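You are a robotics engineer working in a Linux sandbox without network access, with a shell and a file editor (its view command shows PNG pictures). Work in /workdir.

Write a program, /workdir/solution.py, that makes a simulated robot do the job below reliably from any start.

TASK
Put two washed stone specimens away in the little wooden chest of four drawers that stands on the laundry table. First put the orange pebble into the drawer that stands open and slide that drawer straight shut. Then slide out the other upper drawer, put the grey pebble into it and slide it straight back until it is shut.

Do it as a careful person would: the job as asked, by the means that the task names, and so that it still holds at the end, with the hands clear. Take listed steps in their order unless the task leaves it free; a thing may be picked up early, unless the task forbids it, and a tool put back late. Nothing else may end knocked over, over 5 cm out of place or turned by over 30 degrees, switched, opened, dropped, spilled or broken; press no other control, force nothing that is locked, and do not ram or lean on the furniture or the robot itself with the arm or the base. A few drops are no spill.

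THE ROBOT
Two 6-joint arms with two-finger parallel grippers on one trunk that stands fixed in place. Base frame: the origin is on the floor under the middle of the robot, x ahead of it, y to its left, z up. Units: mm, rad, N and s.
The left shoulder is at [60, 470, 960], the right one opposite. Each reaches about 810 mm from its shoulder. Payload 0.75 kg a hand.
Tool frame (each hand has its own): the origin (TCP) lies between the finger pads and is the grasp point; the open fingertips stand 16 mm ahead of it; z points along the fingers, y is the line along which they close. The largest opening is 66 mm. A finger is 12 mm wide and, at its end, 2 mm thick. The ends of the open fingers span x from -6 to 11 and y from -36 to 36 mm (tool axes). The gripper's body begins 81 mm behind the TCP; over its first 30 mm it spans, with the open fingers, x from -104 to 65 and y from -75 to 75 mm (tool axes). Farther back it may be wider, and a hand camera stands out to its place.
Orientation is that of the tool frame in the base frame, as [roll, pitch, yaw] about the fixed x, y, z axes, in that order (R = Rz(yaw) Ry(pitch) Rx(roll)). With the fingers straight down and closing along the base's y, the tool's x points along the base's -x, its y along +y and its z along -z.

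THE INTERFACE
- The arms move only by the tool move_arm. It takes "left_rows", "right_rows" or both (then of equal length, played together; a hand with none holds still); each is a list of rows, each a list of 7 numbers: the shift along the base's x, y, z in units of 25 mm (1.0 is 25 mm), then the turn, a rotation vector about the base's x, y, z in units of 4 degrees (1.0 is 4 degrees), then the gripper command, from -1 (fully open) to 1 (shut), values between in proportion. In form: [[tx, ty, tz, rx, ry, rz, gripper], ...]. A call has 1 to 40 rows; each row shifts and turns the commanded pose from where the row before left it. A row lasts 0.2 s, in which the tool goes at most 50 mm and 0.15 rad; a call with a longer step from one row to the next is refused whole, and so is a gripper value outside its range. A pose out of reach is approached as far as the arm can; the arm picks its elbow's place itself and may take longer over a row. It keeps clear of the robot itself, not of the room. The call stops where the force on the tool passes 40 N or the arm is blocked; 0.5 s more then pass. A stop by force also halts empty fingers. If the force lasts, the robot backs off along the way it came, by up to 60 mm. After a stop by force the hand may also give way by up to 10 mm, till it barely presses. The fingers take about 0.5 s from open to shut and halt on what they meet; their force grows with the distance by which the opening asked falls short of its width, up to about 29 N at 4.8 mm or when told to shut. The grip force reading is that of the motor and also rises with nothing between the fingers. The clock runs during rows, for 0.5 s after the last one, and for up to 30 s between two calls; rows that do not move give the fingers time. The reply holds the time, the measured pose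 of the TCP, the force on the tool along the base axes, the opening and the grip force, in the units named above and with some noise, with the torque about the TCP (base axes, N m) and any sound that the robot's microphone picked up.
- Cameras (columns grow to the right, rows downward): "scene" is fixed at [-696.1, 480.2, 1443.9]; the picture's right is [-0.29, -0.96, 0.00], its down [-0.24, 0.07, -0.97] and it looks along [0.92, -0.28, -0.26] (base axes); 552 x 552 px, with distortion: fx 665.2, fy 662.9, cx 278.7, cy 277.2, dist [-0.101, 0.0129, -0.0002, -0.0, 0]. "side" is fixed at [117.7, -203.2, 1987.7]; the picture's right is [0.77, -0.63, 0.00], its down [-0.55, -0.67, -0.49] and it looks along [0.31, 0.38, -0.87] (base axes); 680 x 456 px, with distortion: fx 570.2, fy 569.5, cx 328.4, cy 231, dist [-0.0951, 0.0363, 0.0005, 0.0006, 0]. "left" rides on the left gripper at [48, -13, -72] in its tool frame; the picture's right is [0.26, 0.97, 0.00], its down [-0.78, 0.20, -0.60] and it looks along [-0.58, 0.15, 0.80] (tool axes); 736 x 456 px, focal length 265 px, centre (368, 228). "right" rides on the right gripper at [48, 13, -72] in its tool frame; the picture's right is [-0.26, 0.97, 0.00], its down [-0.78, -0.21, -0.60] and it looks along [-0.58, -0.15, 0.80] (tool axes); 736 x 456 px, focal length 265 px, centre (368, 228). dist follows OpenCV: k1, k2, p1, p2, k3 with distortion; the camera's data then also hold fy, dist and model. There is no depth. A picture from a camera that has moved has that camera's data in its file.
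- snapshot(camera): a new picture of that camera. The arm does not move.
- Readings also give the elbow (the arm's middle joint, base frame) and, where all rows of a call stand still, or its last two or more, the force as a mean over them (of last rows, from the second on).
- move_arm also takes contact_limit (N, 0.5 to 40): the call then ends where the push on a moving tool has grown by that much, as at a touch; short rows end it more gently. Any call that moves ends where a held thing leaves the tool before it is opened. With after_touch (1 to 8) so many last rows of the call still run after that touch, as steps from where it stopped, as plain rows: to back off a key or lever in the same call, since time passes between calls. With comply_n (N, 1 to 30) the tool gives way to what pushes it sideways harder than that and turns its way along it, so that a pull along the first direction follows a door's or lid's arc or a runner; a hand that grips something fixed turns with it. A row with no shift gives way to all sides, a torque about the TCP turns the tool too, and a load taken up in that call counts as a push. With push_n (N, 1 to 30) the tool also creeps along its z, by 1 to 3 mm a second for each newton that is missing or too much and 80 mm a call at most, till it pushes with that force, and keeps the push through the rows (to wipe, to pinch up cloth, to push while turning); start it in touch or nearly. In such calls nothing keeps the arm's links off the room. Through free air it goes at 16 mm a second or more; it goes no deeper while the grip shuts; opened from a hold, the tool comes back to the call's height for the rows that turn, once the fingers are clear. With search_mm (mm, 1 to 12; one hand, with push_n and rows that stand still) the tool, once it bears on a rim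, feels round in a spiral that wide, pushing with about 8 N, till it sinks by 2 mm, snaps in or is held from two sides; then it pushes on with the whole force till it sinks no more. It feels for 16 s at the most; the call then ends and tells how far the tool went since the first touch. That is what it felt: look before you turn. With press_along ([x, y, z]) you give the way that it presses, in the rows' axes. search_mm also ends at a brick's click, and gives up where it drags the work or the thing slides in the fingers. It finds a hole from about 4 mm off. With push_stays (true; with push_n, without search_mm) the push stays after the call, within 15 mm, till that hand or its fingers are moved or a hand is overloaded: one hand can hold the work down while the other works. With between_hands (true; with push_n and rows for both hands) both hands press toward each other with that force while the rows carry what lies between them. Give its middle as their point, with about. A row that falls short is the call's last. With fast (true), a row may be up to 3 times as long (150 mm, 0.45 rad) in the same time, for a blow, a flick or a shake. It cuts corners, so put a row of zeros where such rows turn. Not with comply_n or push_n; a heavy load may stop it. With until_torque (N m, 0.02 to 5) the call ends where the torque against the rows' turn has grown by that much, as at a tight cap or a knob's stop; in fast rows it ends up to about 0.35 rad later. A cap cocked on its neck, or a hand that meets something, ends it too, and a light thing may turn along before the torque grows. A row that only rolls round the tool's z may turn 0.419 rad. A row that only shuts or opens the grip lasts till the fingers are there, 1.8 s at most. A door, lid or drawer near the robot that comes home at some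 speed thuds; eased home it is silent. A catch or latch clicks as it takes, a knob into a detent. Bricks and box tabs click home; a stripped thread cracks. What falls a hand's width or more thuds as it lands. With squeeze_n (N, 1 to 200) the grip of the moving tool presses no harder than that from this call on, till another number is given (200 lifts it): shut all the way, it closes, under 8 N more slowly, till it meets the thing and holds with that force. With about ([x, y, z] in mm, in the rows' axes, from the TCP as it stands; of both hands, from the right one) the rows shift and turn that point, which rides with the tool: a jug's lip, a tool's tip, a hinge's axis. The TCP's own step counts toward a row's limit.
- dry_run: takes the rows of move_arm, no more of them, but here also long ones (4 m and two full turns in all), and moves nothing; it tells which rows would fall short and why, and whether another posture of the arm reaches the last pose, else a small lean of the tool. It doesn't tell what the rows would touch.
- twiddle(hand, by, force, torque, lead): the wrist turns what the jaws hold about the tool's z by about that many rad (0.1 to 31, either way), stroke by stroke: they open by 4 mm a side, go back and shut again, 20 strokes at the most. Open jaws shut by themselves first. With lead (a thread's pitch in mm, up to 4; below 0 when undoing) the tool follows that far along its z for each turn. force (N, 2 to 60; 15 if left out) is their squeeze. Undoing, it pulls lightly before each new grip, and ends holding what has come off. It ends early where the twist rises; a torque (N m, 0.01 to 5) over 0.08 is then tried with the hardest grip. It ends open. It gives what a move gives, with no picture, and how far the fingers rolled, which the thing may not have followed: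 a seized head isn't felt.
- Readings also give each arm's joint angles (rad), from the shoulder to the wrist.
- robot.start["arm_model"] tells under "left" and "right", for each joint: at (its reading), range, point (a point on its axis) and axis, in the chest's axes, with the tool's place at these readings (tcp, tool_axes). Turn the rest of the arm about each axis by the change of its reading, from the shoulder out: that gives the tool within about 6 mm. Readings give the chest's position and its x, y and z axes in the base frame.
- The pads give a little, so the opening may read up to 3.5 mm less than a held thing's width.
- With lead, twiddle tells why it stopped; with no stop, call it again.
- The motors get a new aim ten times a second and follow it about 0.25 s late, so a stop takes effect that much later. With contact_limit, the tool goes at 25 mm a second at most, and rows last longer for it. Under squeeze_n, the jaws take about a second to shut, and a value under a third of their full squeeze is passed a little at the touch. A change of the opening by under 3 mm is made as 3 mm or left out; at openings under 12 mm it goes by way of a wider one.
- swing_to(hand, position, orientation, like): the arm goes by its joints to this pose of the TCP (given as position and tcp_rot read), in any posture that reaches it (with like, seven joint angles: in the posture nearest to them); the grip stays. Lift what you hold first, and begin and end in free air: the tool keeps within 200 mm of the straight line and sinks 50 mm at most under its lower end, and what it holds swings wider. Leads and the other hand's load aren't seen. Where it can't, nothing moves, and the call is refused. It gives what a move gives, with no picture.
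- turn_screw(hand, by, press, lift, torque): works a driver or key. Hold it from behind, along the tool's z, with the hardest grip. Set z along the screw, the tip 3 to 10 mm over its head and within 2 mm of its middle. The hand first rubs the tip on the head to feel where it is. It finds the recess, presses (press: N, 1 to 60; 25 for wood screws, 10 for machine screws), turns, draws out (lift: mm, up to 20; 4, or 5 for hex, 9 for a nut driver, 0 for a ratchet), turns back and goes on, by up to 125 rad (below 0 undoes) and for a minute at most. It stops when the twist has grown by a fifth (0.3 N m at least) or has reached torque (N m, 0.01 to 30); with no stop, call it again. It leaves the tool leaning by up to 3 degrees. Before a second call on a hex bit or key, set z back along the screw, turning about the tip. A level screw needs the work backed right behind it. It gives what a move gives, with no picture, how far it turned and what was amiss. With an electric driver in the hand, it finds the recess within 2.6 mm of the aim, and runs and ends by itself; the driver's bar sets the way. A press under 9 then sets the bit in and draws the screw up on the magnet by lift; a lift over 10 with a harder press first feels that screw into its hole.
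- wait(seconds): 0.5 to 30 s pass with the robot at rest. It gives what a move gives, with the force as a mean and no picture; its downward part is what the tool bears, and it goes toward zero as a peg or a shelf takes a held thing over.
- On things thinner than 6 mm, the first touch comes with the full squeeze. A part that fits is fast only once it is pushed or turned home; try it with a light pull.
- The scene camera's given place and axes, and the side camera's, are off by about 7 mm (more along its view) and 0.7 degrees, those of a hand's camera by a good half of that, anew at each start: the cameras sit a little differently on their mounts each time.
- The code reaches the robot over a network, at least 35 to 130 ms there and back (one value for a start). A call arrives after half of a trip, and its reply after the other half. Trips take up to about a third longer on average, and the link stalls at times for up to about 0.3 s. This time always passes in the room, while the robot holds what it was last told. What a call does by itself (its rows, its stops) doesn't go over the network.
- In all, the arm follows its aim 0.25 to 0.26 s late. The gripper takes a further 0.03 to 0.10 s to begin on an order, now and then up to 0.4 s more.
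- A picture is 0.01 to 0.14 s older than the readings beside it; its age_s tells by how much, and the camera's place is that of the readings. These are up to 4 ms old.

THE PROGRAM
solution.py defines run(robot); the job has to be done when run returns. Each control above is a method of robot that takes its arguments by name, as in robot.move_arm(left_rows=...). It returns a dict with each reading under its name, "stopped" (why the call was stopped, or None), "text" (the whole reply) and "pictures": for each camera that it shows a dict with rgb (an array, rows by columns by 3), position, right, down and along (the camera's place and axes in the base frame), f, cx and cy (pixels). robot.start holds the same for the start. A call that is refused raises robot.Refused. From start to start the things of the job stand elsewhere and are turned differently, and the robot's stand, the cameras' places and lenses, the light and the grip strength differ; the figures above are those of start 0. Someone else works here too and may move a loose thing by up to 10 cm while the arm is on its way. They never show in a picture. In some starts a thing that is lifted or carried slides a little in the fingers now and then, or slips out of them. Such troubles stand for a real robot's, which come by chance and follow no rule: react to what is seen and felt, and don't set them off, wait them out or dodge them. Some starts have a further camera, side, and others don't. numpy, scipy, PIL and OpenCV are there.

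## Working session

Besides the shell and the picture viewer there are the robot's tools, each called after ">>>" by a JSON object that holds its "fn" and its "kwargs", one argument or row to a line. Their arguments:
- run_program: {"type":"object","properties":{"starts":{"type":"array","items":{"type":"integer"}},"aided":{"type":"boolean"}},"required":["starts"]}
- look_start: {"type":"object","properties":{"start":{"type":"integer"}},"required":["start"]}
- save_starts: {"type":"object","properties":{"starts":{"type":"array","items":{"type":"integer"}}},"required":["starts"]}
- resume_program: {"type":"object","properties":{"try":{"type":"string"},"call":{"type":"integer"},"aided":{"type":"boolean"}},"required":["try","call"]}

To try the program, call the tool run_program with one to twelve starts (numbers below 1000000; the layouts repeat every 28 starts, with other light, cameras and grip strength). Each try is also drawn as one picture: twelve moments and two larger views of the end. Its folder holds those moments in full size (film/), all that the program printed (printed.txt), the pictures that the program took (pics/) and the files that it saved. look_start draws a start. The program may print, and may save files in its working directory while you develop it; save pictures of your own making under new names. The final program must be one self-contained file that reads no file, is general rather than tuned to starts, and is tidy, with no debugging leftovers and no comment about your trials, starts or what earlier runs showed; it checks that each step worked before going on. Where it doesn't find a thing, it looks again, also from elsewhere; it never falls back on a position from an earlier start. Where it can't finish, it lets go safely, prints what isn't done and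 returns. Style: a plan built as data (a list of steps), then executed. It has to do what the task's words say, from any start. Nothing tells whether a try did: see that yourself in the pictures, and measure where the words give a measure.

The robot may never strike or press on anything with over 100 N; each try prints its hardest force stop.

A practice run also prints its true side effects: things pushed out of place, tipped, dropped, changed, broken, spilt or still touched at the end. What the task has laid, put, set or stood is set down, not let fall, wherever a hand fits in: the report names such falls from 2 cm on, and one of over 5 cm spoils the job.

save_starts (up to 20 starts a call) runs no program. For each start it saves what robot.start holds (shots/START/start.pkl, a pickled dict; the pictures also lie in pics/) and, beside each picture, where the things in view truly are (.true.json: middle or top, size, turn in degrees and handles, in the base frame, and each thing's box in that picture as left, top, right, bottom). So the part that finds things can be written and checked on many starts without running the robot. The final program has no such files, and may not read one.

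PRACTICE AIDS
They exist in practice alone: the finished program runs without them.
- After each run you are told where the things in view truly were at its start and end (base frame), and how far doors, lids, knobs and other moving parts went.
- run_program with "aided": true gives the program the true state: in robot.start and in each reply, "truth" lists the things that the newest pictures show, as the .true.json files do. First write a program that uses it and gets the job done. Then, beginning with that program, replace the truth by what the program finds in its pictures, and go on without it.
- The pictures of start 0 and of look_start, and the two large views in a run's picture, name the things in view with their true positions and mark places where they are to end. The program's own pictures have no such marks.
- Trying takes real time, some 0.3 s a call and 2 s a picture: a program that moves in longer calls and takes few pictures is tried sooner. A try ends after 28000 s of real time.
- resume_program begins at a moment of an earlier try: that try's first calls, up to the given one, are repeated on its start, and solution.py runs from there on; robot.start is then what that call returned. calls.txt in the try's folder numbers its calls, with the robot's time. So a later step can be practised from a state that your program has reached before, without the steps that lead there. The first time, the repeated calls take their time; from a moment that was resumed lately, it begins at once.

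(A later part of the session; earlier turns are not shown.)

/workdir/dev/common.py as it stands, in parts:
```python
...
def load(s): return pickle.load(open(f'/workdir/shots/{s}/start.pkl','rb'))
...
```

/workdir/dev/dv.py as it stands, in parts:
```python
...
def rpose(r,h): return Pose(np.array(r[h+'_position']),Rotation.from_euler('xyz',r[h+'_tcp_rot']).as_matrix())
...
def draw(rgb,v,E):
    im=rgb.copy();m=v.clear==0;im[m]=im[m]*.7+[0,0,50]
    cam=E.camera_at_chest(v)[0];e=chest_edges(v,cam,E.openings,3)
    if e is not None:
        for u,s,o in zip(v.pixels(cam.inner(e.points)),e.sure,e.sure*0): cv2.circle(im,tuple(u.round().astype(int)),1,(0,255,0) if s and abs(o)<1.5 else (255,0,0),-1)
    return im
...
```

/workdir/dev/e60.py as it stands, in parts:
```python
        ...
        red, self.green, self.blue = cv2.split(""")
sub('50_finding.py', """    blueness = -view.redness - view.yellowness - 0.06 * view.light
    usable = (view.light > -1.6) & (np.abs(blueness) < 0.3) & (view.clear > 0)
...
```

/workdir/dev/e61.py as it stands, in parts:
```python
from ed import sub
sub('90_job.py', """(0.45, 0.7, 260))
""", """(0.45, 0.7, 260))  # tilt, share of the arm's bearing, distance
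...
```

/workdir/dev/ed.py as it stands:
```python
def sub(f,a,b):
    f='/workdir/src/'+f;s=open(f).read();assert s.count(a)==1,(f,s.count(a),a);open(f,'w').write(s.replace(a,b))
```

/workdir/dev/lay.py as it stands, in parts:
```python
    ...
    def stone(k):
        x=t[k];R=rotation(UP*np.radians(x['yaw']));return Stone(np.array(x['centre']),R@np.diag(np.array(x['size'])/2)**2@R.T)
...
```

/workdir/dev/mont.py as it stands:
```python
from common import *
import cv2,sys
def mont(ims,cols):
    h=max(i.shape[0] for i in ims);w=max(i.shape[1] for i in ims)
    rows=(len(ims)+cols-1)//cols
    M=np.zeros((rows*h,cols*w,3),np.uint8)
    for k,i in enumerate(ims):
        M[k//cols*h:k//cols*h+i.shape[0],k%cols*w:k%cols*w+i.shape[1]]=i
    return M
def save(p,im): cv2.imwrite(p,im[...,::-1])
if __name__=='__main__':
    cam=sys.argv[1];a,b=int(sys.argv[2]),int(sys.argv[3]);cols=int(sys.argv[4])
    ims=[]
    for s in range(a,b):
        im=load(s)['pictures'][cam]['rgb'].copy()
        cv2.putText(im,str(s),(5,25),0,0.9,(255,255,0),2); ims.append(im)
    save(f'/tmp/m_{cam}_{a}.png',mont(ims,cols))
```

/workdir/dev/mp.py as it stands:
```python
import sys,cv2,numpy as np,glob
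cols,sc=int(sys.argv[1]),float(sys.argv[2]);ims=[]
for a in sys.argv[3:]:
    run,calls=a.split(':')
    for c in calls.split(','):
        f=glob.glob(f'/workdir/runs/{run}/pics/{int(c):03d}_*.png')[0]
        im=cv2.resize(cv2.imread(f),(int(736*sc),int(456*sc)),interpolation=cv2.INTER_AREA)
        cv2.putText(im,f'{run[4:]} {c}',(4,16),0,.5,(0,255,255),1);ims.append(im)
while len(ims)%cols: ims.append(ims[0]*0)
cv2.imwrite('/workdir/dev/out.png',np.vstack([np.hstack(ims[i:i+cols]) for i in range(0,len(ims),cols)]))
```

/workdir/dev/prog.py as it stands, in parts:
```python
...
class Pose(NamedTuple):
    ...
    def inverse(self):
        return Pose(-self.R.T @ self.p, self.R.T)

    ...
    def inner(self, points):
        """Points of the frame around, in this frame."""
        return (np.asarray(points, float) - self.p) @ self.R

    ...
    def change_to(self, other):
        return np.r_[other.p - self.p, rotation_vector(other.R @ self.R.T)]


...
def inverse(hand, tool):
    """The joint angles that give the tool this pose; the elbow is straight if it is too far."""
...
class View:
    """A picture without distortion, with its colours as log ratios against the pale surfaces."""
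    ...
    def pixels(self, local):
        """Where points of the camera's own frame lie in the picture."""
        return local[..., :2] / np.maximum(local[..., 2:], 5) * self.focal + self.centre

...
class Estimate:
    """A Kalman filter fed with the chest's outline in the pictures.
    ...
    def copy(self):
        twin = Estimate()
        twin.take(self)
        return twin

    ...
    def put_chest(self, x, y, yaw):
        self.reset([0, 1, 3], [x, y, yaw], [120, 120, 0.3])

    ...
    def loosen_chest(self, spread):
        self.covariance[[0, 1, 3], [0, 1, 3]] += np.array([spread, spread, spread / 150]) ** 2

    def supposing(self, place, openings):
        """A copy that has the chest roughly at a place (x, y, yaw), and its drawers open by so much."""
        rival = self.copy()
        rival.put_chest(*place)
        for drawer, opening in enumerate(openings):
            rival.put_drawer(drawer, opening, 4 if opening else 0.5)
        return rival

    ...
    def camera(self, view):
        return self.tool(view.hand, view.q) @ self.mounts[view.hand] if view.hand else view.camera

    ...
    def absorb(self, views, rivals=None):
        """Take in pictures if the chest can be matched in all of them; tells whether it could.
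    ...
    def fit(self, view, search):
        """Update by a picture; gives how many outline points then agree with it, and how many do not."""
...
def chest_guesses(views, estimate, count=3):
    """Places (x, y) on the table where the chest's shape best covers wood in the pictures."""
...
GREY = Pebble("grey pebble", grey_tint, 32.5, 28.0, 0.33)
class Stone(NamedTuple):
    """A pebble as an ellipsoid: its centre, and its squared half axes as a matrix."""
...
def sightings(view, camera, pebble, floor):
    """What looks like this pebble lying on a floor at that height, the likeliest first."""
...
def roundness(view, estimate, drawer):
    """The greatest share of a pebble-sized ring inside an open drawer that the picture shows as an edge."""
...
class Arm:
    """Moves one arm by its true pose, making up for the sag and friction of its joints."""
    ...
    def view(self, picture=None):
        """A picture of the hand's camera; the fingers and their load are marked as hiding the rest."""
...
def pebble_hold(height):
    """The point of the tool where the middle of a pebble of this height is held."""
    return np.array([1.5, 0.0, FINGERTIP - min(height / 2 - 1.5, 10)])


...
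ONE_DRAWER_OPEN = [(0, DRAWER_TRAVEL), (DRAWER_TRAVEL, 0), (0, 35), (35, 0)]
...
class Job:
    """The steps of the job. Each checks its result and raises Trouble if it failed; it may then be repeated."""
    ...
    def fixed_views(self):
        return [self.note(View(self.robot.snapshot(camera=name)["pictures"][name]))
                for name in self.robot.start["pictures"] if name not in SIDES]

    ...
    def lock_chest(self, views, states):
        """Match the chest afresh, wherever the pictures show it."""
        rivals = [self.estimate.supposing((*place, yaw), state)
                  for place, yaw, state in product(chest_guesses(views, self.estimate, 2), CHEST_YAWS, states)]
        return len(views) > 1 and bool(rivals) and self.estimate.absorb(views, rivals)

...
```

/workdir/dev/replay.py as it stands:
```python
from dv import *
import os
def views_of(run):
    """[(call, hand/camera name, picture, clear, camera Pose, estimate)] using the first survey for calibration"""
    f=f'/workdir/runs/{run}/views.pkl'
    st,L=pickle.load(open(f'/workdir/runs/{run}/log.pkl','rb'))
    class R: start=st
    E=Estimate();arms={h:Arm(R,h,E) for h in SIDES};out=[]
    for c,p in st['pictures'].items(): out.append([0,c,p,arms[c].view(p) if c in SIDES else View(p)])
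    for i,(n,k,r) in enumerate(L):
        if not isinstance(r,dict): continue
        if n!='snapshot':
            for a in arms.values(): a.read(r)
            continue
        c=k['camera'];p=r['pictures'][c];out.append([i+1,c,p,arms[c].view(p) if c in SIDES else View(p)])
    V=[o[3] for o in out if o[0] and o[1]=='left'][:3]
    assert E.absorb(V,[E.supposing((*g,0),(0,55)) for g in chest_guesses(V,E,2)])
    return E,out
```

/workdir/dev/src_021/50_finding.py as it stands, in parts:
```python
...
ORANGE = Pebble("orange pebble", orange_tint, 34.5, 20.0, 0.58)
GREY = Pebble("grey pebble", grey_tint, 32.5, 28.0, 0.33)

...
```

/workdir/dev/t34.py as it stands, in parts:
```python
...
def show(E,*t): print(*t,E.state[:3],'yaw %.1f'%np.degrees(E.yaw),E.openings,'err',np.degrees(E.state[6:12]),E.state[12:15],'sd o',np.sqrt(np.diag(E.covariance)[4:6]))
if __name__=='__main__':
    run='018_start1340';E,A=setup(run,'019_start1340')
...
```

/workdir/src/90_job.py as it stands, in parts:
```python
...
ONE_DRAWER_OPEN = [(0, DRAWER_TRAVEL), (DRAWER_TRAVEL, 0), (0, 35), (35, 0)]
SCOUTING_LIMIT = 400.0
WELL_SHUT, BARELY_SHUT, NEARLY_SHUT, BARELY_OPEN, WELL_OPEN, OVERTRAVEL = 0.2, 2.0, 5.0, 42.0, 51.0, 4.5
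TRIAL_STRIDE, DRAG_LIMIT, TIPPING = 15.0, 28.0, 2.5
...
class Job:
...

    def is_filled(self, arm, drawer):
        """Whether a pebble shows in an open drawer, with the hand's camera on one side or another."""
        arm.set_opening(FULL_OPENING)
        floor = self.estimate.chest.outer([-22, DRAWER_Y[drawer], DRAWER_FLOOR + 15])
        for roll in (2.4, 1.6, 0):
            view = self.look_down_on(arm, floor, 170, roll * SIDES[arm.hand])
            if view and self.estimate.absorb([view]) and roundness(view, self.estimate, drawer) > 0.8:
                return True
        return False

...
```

View /workdir/dev/out1.png

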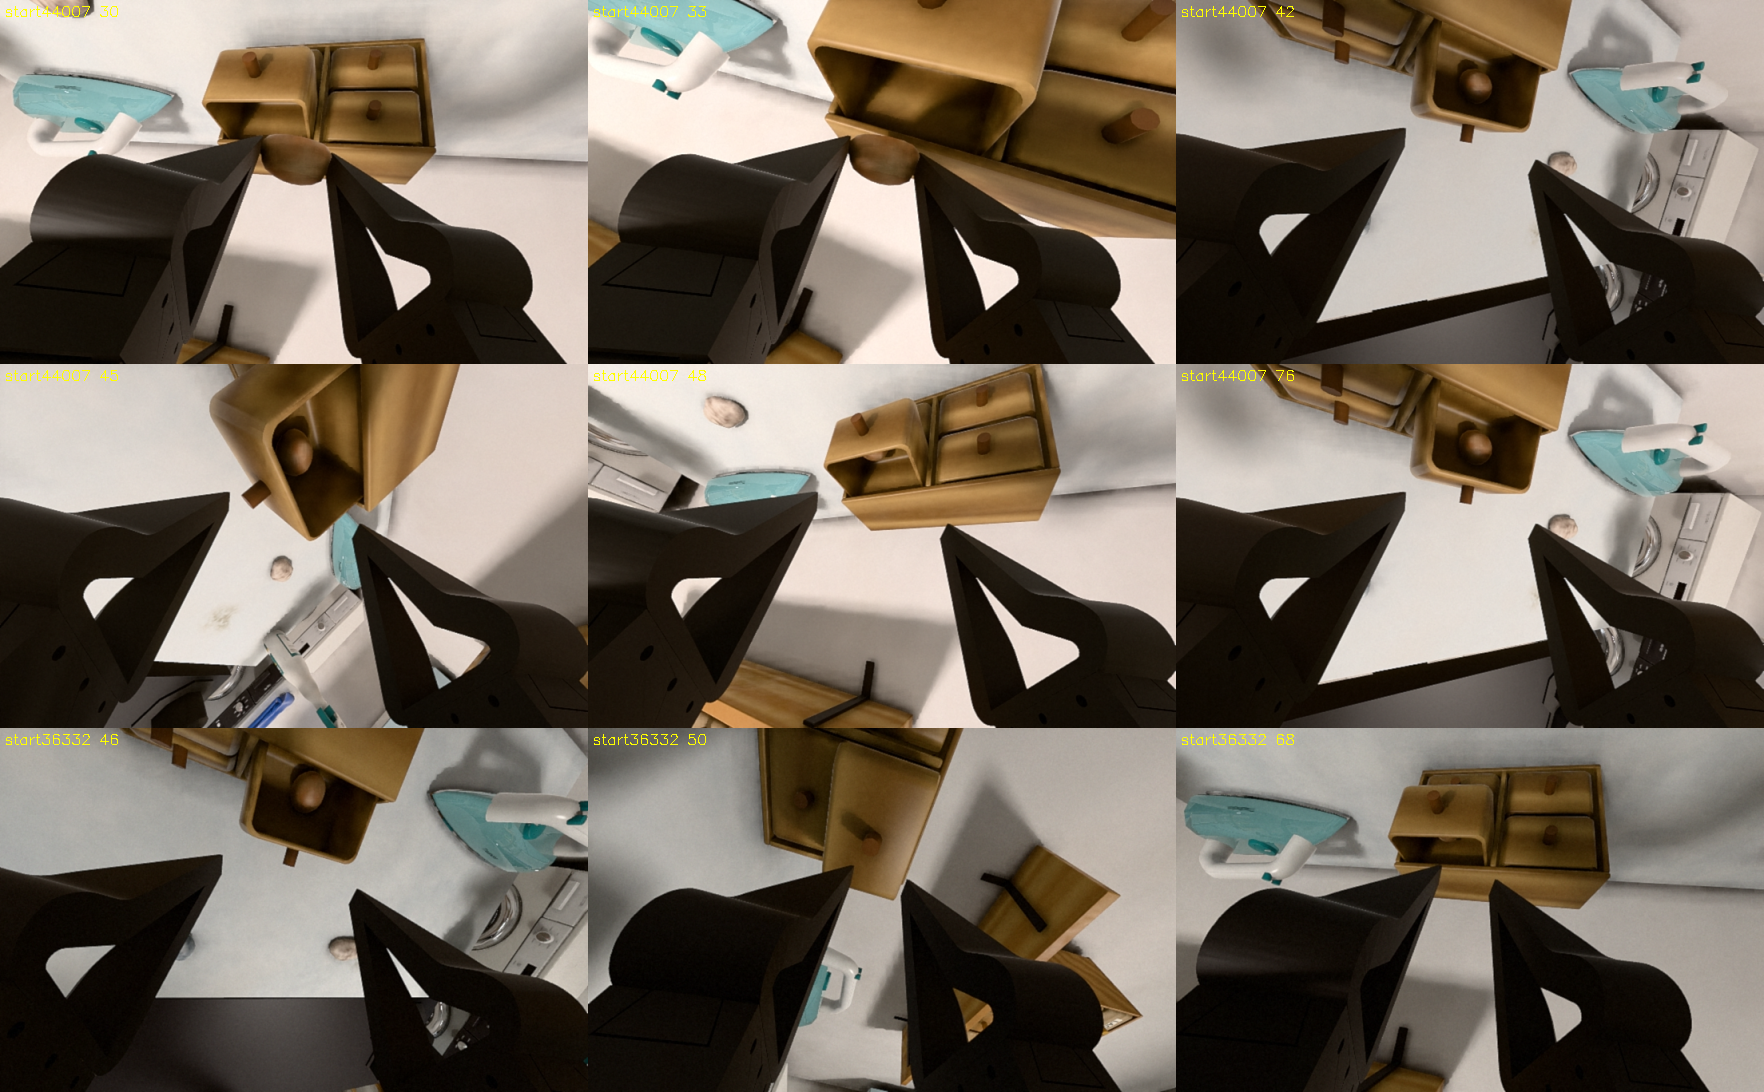

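View /workdir/dev/out.png

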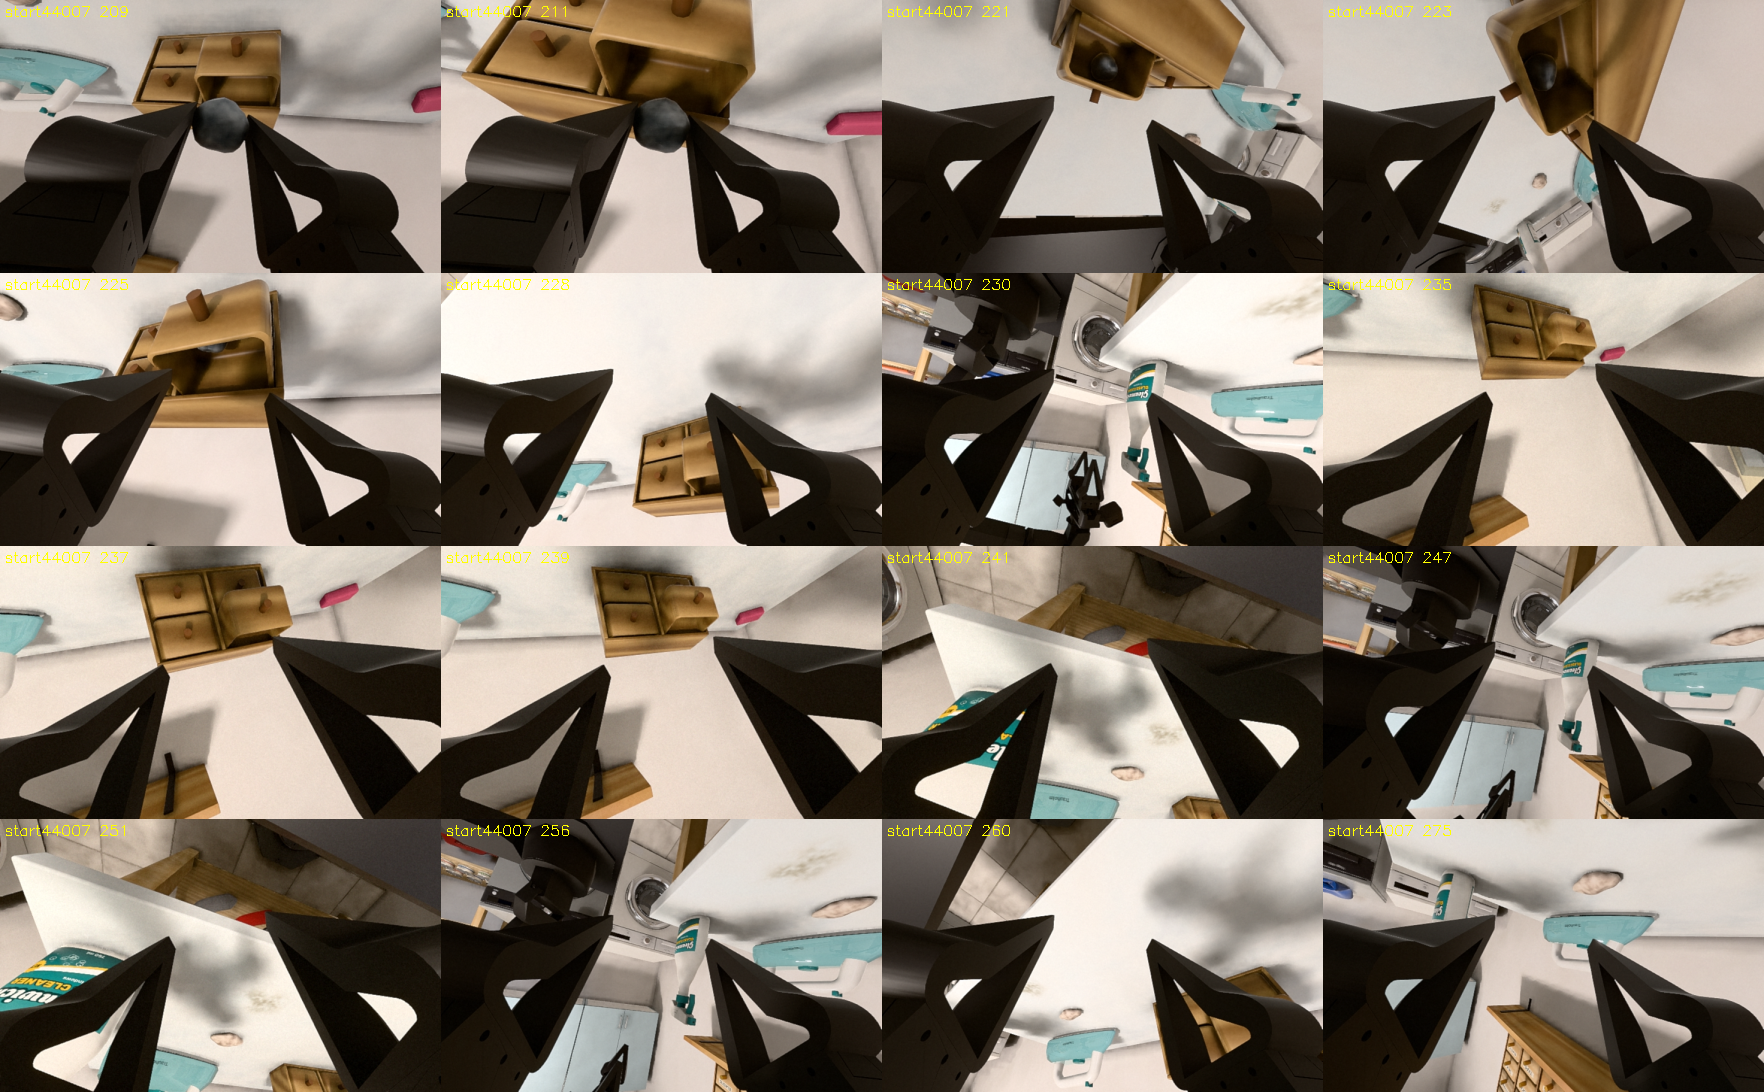

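```bash
cd /workdir
cat runs/021_start44007/pics/042_left.json; echo; ls runs/021_start44007/pics | head -8; sed -n 1,12p runs/021_start44007/calls.txt | cut -c1-250; cat dev/common.py; grep -n -E "^ *(17[0-9]|18[0-9]) " runs/021_start36332/calls.txt | cut -c1-200
```

```text
{"position": [547.5, 151.5, 1180.7], "right": [0.1606, -0.8903, 0.4262], "down": [-0.9668, -0.0549, 0.2498], "along": [-0.1989, -0.4521, -0.8695], "f": 264.8, "cx": 368.0, "cy": 228.0, "age_s": 0.047}
000_left.json
000_left.png
000_right.json
000_right.png
000_scene.json
000_scene.png
000_side.json
000_side.png
1 0.6 s snapshot
2 0.7 s snapshot
3 1.6 s swing_to
4 7.1 s move_arm
5 7.2 s snapshot
6 9.9 s move_arm
7 10.0 s snapshot
8 13.2 s move_arm
9 13.3 s snapshot
10 20.0 s move_arm
11 20.0 s snapshot
12 23.5 s move_arm
import pickle,json,glob,numpy as np
def load(s): return pickle.load(open(f'/workdir/shots/{s}/start.pkl','rb'))
def truth(s):
    t={}
    for f in glob.glob(f'/workdir/shots/{s}/pics/*.true.json'):
        for x in json.load(open(f))['things']: t.setdefault(x['name'],x)
    return t
170:170 330.6 s move_arm
171:171 331.9 s move_arm
172:172 333.0 s move_arm
173:173 334.2 s move_arm
174:174 338.5 s move_arm
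175:175 340.3 s move_arm
176:176 344.6 s move_arm
177:177 353.2 s move_arm
178:178 353.3 s snapshot
179:179 362.0 s move_arm
180:180 363.8 s move_arm
181:181 363.8 s snapshot
182:182 366.9 s move_arm
183:183 368.0 s move_arm
184:184 369.6 s move_arm
185:185 371.9 s move_arm
186:186 373.3 s move_arm
187:187 374.6 s move_arm
188:188 376.2 s move_arm
189:189 377.7 s move_arm
```

```bash
cd /workdir && python3 dev/mp.py 3 0.6 021_start36332:172,175,177,186,190,192,194,201,213
```

```text
(no output)
```

View /workdir/dev/out.png

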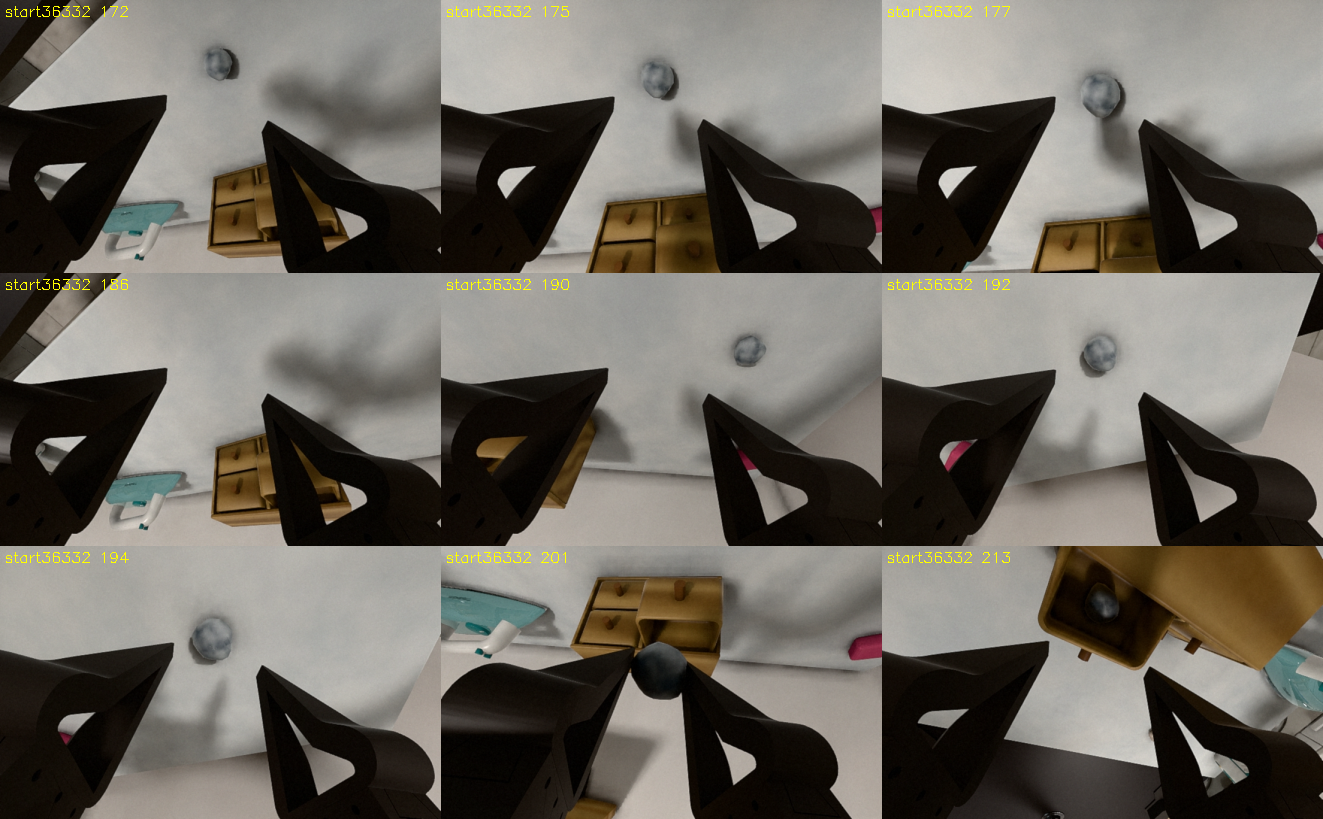

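```bash
cd /workdir/dev && cat > t47.py <<'EOF'
from dv import *
import json,types
np.set_printoptions(precision=2)
def pic(run,n,cam='left'):
    f=f'/workdir/runs/{run}/pics/{n:03d}_{cam}'
    p=json.load(open(f+'.json'));p['rgb']=cv2.imread(f+'.png')[...,::-1].copy();return p
class R: pass
def mkarm(E,run,hand='left'):
    a=Arm.__new__(Arm);a.hand=hand;a.estimate=E;a.load=None;a.opening=66.;a.mount_match=0
    s=load(0) 
    a.nominal_mount=rpose(s,hand).inverse()@View(s['pictures'][hand]).camera;E.mounts[hand]=a.nominal_mount
    return a
if __name__=='__main__':
    run='021_start44007';E=Estimate();a=mkarm(E,run);a.view(pic(run,0))
    E.put_chest(620,120,0);V=[a.view(pic(run,n)) for n in (6,8,11)]
    print(E.absorb(V,[E.supposing((620,120,0),(0,55))]),E.state[:6],a.mount_match)
    for n in (42,45,48,76,78,81):
        v=a.view(pic(run,n));c=[E.copy().fit(v,s) for s in (0,1)];ok=E.absorb([v]);print(n,ok,c,roundness(v,E,1),E.state[:6])
    E=E.supposing((622,117,0.03),(53,0))
    for n in (225,221,223,225,277,280):
        v=a.view(pic(run,n));c=[E.copy().fit(v,s) for s in (0,1)];ok=E.absorb([v]);print(n,ok,c,roundness(v,E,0),E.state[:6])
    for n in (228,230,247,256):
        v=a.view(pic(run,n));print(n,[(round(s.score,2),s.stone.centre,s.whole,round(np.linalg.norm(s.eye-s.stone.centre)),v.pixels(E.camera(v).inner(s.stone.centre))) for s in sightings(v,E.camera(v),GREY,E.table)[:2]])
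EOF
python3 t47.py
```

```text
True [630.81 123.98 900.81   0.01  -0.3   54.95] 0.9885057471264368
42 True [(np.int64(196), np.float64(13.100000000000001)), (np.int64(197), np.float64(12.100000000000001))] 1.0 [628.91 122.45 900.66  -0.    -0.18  54.96]
45 True [(np.int64(75), np.float64(28.5)), (np.int64(75), np.float64(28.5))] 0.8955639 [628.81 122.27 900.71  -0.    -0.16  54.96]
48 True [(np.int64(235), np.float64(4.199999999999999)), (np.int64(235), np.float64(4.199999999999999))] 0.6309756 [629.53 123.23 901.12  -0.    -0.23  54.92]
76 True [(np.int64(195), np.float64(10.500000000000002)), (np.int64(195), np.float64(10.500000000000002))] 1.0 [628.4  123.26 901.2   -0.    -0.22  54.85]
78 True [(np.int64(80), np.float64(23.800000000000004)), (np.int64(80), np.float64(23.800000000000004))] 0.85409623 [628.38 123.23 901.24  -0.    -0.2   54.85]
81 True [(np.int64(258), np.float64(3.8)), (np.int64(258), np.float64(3.8))] 0.4323431 [628.89 124.22 901.28   0.    -0.25  54.82]
225 True [(np.int64(197), np.float64(18.800000000000004)), (np.int64(197), np.float64(18.800000000000004))] 0.6027831 [629.61 119.77 901.25   0.04  52.49  -0.03]
221 True [(np.int64(105), np.float64(53.59999999999998)), (np.int64(106), np.float64(52.59999999999999))] 0.90502244 [628.68 119.33 901.12   0.04  52.27  -0.05]
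223 True [(np.int64(136), np.float64(39.399999999999984)), (np.int64(136), np.float64(39.399999999999984))] 0.7719088 [628.1  119.22 901.21   0.04  52.3   -0.11]
225 True [(np.int64(199), np.float64(18.500000000000004)), (np.int64(199), np.float64(18.500000000000004))] 0.60423064 [629.14 119.27 901.2    0.04  52.35  -0.1 ]
277 True [(np.int64(126), np.float64(40.79999999999998)), (np.int64(127), np.float64(39.79999999999999))] 0.8966988 [628.66 119.22 901.04   0.04  52.29  -0.15]
280 True [(np.int64(177), np.float64(20.500000000000004)), (np.int64(177), np.float64(20.500000000000004))] 0.060131676 [629.96 120.25 900.63   0.05  52.34  -0.12]
228 []
230 [(0.43, array([ 262.17, -345.8 ,  914.63]), True, 293, array([381.64,  92.72]))]
247 [(0.38, array([ 261.5 , -323.62,  914.63]), True, 295, array([378.29,  98.97]))]
256 [(0.13, array([ 267.96, -350.34,  914.63]), True, 336, array([364.74, 117.63]))]
```

```bash
cd /workdir/dev && cat > t48.py <<'EOF'
from t47 import *
run='021_start44007';E=Estimate();a=mkarm(E,run);a.view(pic(run,0));print('match',a.mount_match,a.nominal_mount.change_to(E.mounts['left']))
E.put_chest(620,120,0);V=[a.view(pic(run,n)) for n in (6,8,11)]
job=Job.__new__(Job);job.estimate=E
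print(job.lock_chest(V,ONE_DRAWER_OPEN),E.state[:6],a.mount_match,E.state[6:15]*([57.3]*6+[1]*3))
a.opening=31.;a.load=Stone(pebble_hold(20),np.diag([34.5,34.5,20])**2/4)
for n in (30,33):
    v=a.view(pic(run,n));c=[tuple(map(int,E.copy().fit(v,s))) for s in (0,1)];ok=E.absorb([v]);print(n,ok,c,E.state[:6],E.state[6:15]*([57.3]*6+[1]*3))
a.opening=66.;a.load=None;ims=[]
for n in (42,45,48,76,78,81):
    v=a.view(pic(run,n));c=[tuple(map(int,E.copy().fit(v,s))) for s in (0,1)];ok=E.absorb([v]);print(n,ok,c,roundness(v,E,1),E.state[:6],E.state[6:15]*([57.3]*6+[1]*3))
    ims.append(draw(pic(run,n)['rgb'],v,E))
cv2.imwrite('out.png',np.hstack(ims[:2])[...,::-1])
EOF
python3 t48.py
```

```text
match 0.9885057471264368 [ 3.52 -1.48 -6.59 -0.    0.01  0.  ]
True [631.74 125.67 900.81   0.01  -0.3   54.95] 0.9885057471264368 [-0.09 -0.01 -0.4  -1.25 -1.49  1.5  -0.03 -0.   -0.81]
30 True [(196, 0), (196, 0)] [631.5  125.83 900.83   0.01  -0.32  54.95] [-0.08 -0.06 -0.35 -1.27 -1.49  1.5  -0.03 -0.   -0.83]
33 True [(159, 8), (159, 8)] [631.21 125.45 900.74   0.01  -0.27  54.97] [-0.09 -0.03 -0.36 -1.19 -1.52  1.5  -0.03 -0.   -0.74]
42 True [(121, 69), (158, 41)] 1.0 [630.36 125.17 900.62   0.01  -0.3   54.91] [-0.11 -0.06 -0.29 -1.09 -1.63  1.32 -0.03 -0.   -0.62]
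45 True [(73, 30), (73, 30)] 0.8863903 [629.84 124.92 900.7    0.01  -0.29  54.93] [-0.13 -0.08 -0.3  -1.04 -1.64  1.22 -0.03 -0.   -0.7 ]
48 True [(235, 4), (235, 4)] 0.6194364 [630.2  125.04 901.08   0.01  -0.35  54.89] [-0.13 -0.12 -0.38 -1.06 -1.51  1.22 -0.03 -0.   -1.08]
76 True [(194, 10), (193, 10)] 1.0 [629.32 125.06 901.12   0.01  -0.29  54.85] [-0.14 -0.17 -0.34 -1.03 -1.53  1.15 -0.03 -0.   -1.12]
78 True [(80, 23), (80, 23)] 0.85 [629.11 124.91 901.19   0.01  -0.28  54.85] [-0.14 -0.17 -0.36 -1.01 -1.53  1.11 -0.03 -0.   -1.19]
81 True [(257, 4), (257, 4)] 0.43251246 [629.65 125.43 901.25   0.01  -0.3   54.84] [-0.17 -0.21 -0.32 -1.05 -1.49  1.15 -0.03 -0.   -1.25]
```

>>> {"fn": "save_starts", "kwargs": {
  "starts": [44007]
}}

```text
shots/44007: start.pkl, pics/000_scene.true.json, pics/000_right.true.json, pics/000_left.true.json, pics/000_side.true.json
```

```bash
cd /workdir && sed -n 1,62p runs/021_start44007/calls.txt | tr '\n' ';'; python3 dev/mp.py 3 0.6 021_start44007:6,8,11,14,16,19
```

```text
1 0.6 s snapshot;2 0.7 s snapshot;3 1.6 s swing_to;4 7.1 s move_arm;5 7.2 s snapshot;6 9.9 s move_arm;7 10.0 s snapshot;8 13.2 s move_arm;9 13.3 s snapshot;10 20.0 s move_arm;11 20.0 s snapshot;12 23.5 s move_arm;13 23.5 s snapshot;14 25.2 s move_arm;15 25.3 s snapshot;16 27.7 s move_arm;17 28.8 s move_arm;18 30.0 s move_arm;19 31.1 s move_arm;20 32.3 s move_arm;21 34.0 s move_arm;22 36.8 s move_arm;23 40.1 s move_arm;24 40.2 s snapshot;25 42.4 s move_arm;26 42.4 s snapshot;27 44.0 s move_arm;28 47.4 s move_arm;29 49.3 s move_arm;30 52.5 s move_arm;31 62.1 s move_arm;32 66.0 s move_arm;33 66.1 s snapshot;34 70.2 s move_arm;35 70.2 s snapshot;36 75.3 s move_arm;37 75.3 s snapshot;38 76.6 s swing_to;39 79.3 s move_arm;40 79.4 s snapshot;41 79.5 s snapshot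;42 79.5 s snapshot;43 82.2 s move_arm;44 82.2 s snapshot;45 85.2 s move_arm;46 85.2 s snapshot;47 88.5 s move_arm;48 88.5 s snapshot;49 90.9 s move_arm;50 91.0 s snapshot;51 95.2 s move_arm;52 95.2 s snapshot;53 98.2 s move_arm;54 98.2 s snapshot;55 103.3 s move_arm;56 103.3 s snapshot;57 105.7 s move_arm;58 105.8 s snapshot;59 113.0 s move_arm;60 113.0 s snapshot;61 116.5 s move_arm;62 116.5 s snapshot;
```

```bash
cd /workdir/dev && cat > t49.py <<'EOF'
from t47 import *
import itertools
run='021_start44007'
rob=R();rob.start=load(44007);rob.snapshot=lambda camera:{'pictures':{camera:pic(run,{'scene':1,'side':2}[camera],camera)}}
job=Job(rob);E=job.estimate;a=job.scout
print('match',a.mount_match,a.nominal_mount.change_to(E.mounts['left']))
g=chest_guesses(job.fixed_views(),E);print(g);E.put_chest(*g[0],0)
V=[a.view(pic(run,n)) for n in (6,8,11)]
print(job.lock_chest(V,ONE_DRAWER_OPEN),E.state[:6],a.mount_match,E.state[6:15]*([57.3]*6+[1]*3))
for w in (31.,):
  a.opening=w;a.load=Stone(pebble_hold(20),np.diag([34.5,34.5,20])**2/4)
  for n in (30,33):
    v=a.view(pic(run,n));c=[tuple(map(int,E.copy().fit(v,s))) for s in (0,1)];ok=E.absorb([v]);print(n,ok,c,E.state[:6],E.state[6:15]*([57.3]*6+[1]*3))
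a.opening=66.;a.load=None;ims=[]
for n in (42,45,48,76,78,81):
    v=a.view(pic(run,n));c=[tuple(map(int,E.copy().fit(v,s))) for s in (0,1)];ok=E.absorb([v]);print(n,ok,c,roundness(v,E,1),E.state[:6],E.state[6:15]*([57.3]*6+[1]*3))
    ims.append(draw(pic(run,n)['rgb'],v,E))
cv2.imwrite('out.png',np.hstack(ims[:2])[...,::-1])
EOF
python3 t49.py
```

```text
match 1.0 [ 3.51 -1.28 -6.56 -0.    0.    0.  ]
[array([622., 124.]), array([650.,  -2.]), array([622., 250.])]
True [630.81 124.17 900.77   0.01  -0.3   54.95] 1.0 [ 0.09 -0.   -0.4  -1.24 -1.47  1.57 -0.03 -0.   -0.77]
30 True [(196, 0), (196, 0)] [630.55 124.29 900.78   0.01  -0.31  54.96] [ 0.09 -0.05 -0.35 -1.25 -1.48  1.57 -0.03 -0.   -0.78]
33 True [(161, 17), (161, 17)] [630.45 124.42 900.58   0.01  -0.25  54.81] [ 0.09  0.   -0.37 -1.27 -1.45  1.74 -0.03 -0.   -0.58]
42 False [(107, 78), (106, 80)] 0.999276 [630.45 124.42 900.58   0.01  -0.25  54.81] [ 0.09  0.   -0.37 -1.27 -1.45  1.74 -0.03 -0.   -0.58]
45 False [(43, 53), (43, 53)] 0.7 [630.45 124.42 900.58   0.01  -0.25  54.81] [ 0.09  0.   -0.37 -1.27 -1.45  1.74 -0.03 -0.   -0.58]
48 True [(236, 3), (236, 3)] 0.6340602 [630.41 124.32 900.64   0.01  -0.29  54.79] [ 0.09 -0.01 -0.37 -1.29 -1.45  1.72 -0.03 -0.   -0.64]
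76 False [(80, 87), (73, 92)] 1.0 [630.41 124.32 900.64   0.01  -0.29  54.79] [ 0.09 -0.01 -0.37 -1.29 -1.45  1.72 -0.03 -0.   -0.64]
78 False [(43, 54), (45, 52)] 0.6829371 [630.41 124.32 900.64   0.01  -0.29  54.79] [ 0.09 -0.01 -0.37 -1.29 -1.45  1.72 -0.03 -0.   -0.64]
81 True [(257, 4), (257, 4)] 0.43228045 [630.08 124.2  900.6    0.01  -0.32  54.77] [ 0.09  0.   -0.38 -1.3  -1.44  1.71 -0.03 -0.   -0.6 ]
```

```bash
cd /workdir/dev && cat >> t49.py <<'EOF'
print('loose')
for n in (42,45,76,78):
    v=a.view(pic(run,n));row=[]
    for sp in (0,2,4,6,10):
        S=E.copy();S.loosen_chest(sp);c=[tuple(map(int,S.copy().fit(v,s))) for s in (0,1)];ok=S.absorb([v]);row.append((ok,c,round(float(roundness(v,S,1)),2),(S.state-E.state)[:3].round(1).tolist()))
    print(n,*row,sep='\n   ')
v=a.view(pic(run,42));S=E.copy();S.fit(v,1);S2=E.copy();S2.loosen_chest(6);S2.absorb([v])
top=np.hstack([draw(pic(run,42)['rgb'],v,s)[:260,200:600] for s in (E,S,S2)])
bot=np.hstack([pic(run,n)['rgb'][:260,200:600] for n in (230,247,256)])
cv2.imwrite('out.png',cv2.resize(np.vstack([top,bot])[...,::-1],None,fx=1.4,fy=1.4))
EOF
python3 t49.py | sed -n '/loose/,$p'; grep -l "grey.pkl','wb'\|class Replay\|class Rep" *.py
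```

```text
loose
42
   (True, [(110, 76), (113, 73)], 1.0, [-0.4, -0.0, 0.1])
   (True, [(200, 10), (200, 10)], 1.0, [-2.9, -0.2, 0.1])
   (True, [(195, 15), (197, 13)], 1.0, [-3.2, -0.3, 0.1])
   (True, [(195, 15), (196, 14)], 1.0, [-3.3, -0.3, 0.1])
   (True, [(195, 15), (197, 13)], 1.0, [-3.4, -0.3, 0.1])
45
   (False, [(43, 55), (41, 56)], 0.75, [0.0, 0.0, 0.0])
   (True, [(71, 32), (72, 31)], 0.89, [-2.1, -0.4, 0.1])
   (True, [(71, 32), (71, 32)], 0.89, [-2.3, -0.5, 0.1])
   (True, [(71, 32), (71, 32)], 0.89, [-2.4, -0.5, 0.1])
   (True, [(71, 32), (71, 32)], 0.89, [-2.4, -0.5, 0.1])
76
   (False, [(87, 94), (92, 89)], 1.0, [0.0, 0.0, 0.0])
   (True, [(194, 10), (177, 25)], 1.0, [-2.9, -0.3, 0.1])
   (True, [(160, 42), (193, 10)], 1.0, [-3.2, -0.3, 0.1])
   (True, [(178, 24), (170, 17)], 1.0, [-3.5, -0.3, 0.0])
   (True, [(190, 12), (131, 43)], 1.0, [-3.4, -0.3, 0.1])
78
   (False, [(42, 56), (43, 55)], 0.74, [0.0, 0.0, 0.0])
   (True, [(78, 25), (78, 25)], 0.85, [-2.2, -0.5, 0.1])
   (True, [(77, 26), (77, 26)], 0.85, [-2.4, -0.6, 0.1])
   (True, [(77, 26), (77, 26)], 0.85, [-2.5, -0.6, 0.1])
   (True, [(77, 26), (77, 26)], 0.85, [-2.5, -0.6, 0.1])
t42.py
```

View /workdir/dev/out.png

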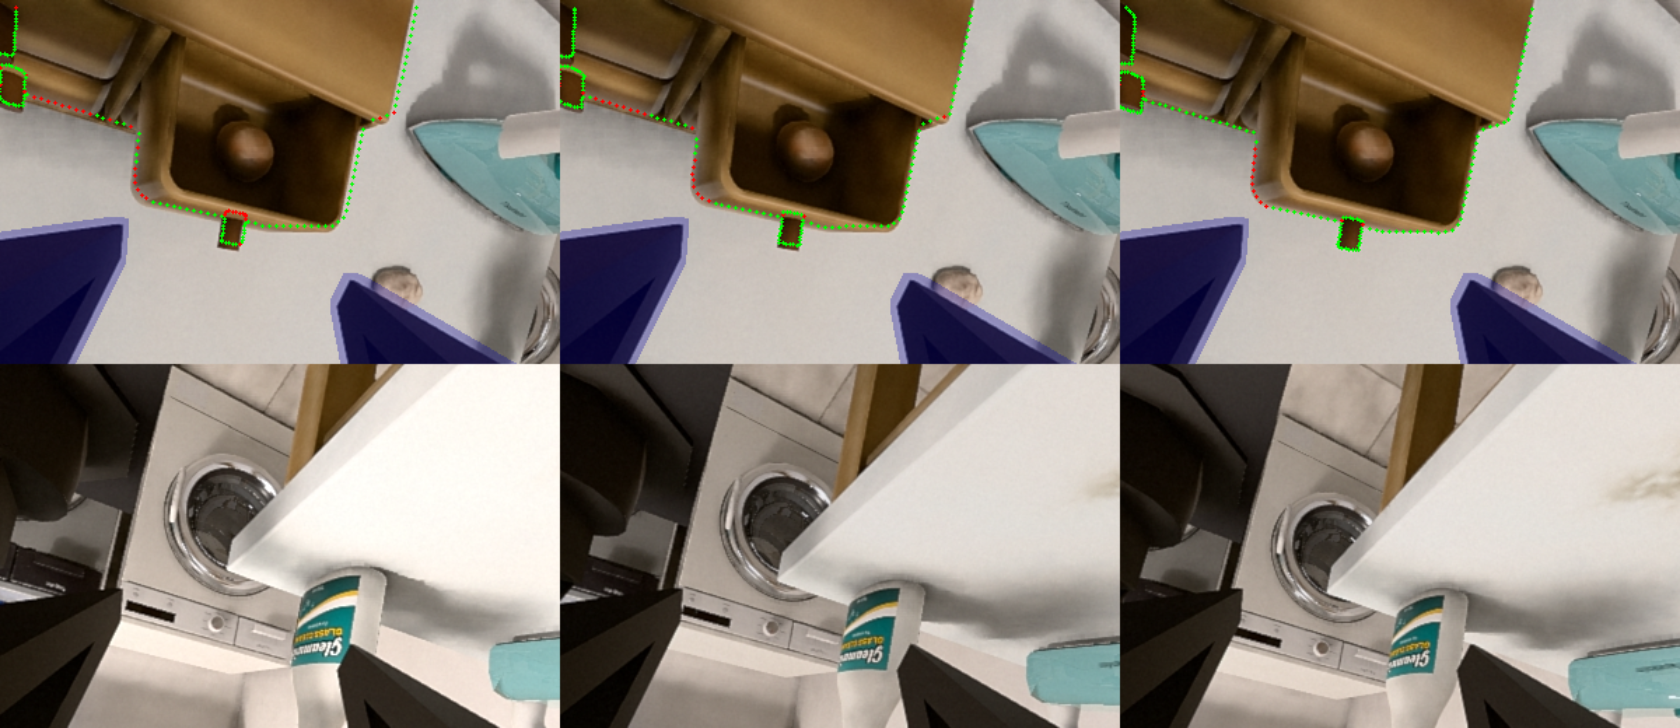

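```bash
cd /workdir/runs && for p in grey orange; do echo $p; grep -h "spot  view $p pebble 0.[35]" 020_*/trace.txt | sed -E 's/.*=> (None|.*\]s([0-9.]+)).*/\2\1/' | cut -c1-4 | sort | tr '\n' ' '; echo; done; cat ../dev/t42.py
```

```text
grey
0.75 0.76 0.76 0.78 0.78 0.79 0.81 0.81 0.84 0.84 0.84 0.87 0.87 0.87 0.87 0.88 0.88 0.88 0.89 0.89 0.89 0.90 0.90 0.91 0.91 
orange
0.68 0.73 0.77 0.88 0.90 0.93 0.93 0.93 0.94 0.94 0.94 0.94 0.94 0.95 0.96 None None None None None None None None None 
from replay import *
import glob,re
out=[]
for d in sorted(glob.glob('/workdir/runs/01[5679]_*')):
    run=d.split('/')[-1]
    if run in('015_start92',): continue
    E,V=views_of(run);T=open(d+'/trace.txt').read()
    m=re.search(r'\[\s*(\d+)[^\n]*?open_to \w+ 0 ',T[T.index('> pick  grey'):]);first=int(m[1])
    f=[np.array(x[0].split(),float) for x in re.findall(r'spot  view grey pebble 0.[23]\d => stone\[([^\]]*)\]\S*\s*\S*\s*\S*\]s(\S+)',T)][0]
    spots={int(x) for x in re.findall(r'\[\s*(\d+)[^\n]*spot  view grey',T)}
    items=[(c,h,p,np.packbits(v.clear>0),tuple(E.camera(v)),c<first) for c,h,p,v in V if h in SIDES and (c in spots or c<12 or c%4==0)]
    out.append((run,E.state.copy(),f,items));print(run,f,len(items),flush=True)
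pickle.dump(out,open('grey.pkl','wb'))
```

```bash
cd /workdir/dev && cat > e62.py <<'EOF'
from ed import sub
sub('50_finding.py', 'grey_tint, 32.5, 28.0, 0.33)', 'grey_tint, 32.5, 28.0, 0.5)')
sub('90_job.py', """    def is_filled(self, arm, drawer):
""", """    def matched(self, view):
        \"\"\"The estimate brought up to date by a picture, else a looser copy that fits it, else None.\"\"\"
        looser = self.estimate.copy()
        looser.loosen_chest(4)
        return next((scene for scene in (self.estimate, looser) if scene.absorb([view])), None)

    def is_filled(self, arm, drawer):
""")
sub('90_job.py', """            if view and self.estimate.absorb([view]) and roundness(view, self.estimate, drawer) > 0.8:
""", """            scene = view and self.matched(view)
            if scene and roundness(view, scene, drawer) > PEBBLE_ROUNDNESS:
""")
sub('90_job.py', "SCOUTING_LIMIT = 400.0\n", "SCOUTING_LIMIT, PEBBLE_ROUNDNESS = 400.0, 0.77\n")
EOF
python3 e62.py && cd .. && python3 dev/build.py final && awk 'length>120{print FILENAME": "FNR}' solution.py; cp -r src dev/src_022; cp solution.py dev/solution_022.py; md5sum solution.py; cd dev; sed '/^a.opening=66/,$d' t49.py > t50.py; cat >> t50.py <<'EOF'
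a.opening=66.;a.load=None
for n in (42,45,76,78):
    v=a.view(pic(run,n));s=job.matched(v);print(n,s is E,s and roundness(v,s,1))
EOF
python3 t50.py | tail -4; python3 -c "print([l+28*k for l,k in zip((23,25,26,27,13,21,15,19,9,24,5),range(2101,9000,211))])"
```

```text
e3dd51c1b0a49659c22ac06b3e45a2c5  solution.py
42 False 1.0
45 False 0.88656366
76 False 1.0
78 False 0.85
[58851, 64761, 70670, 76579, 82473, 88389, 94291, 100203, 106101, 112024, 117913]
```

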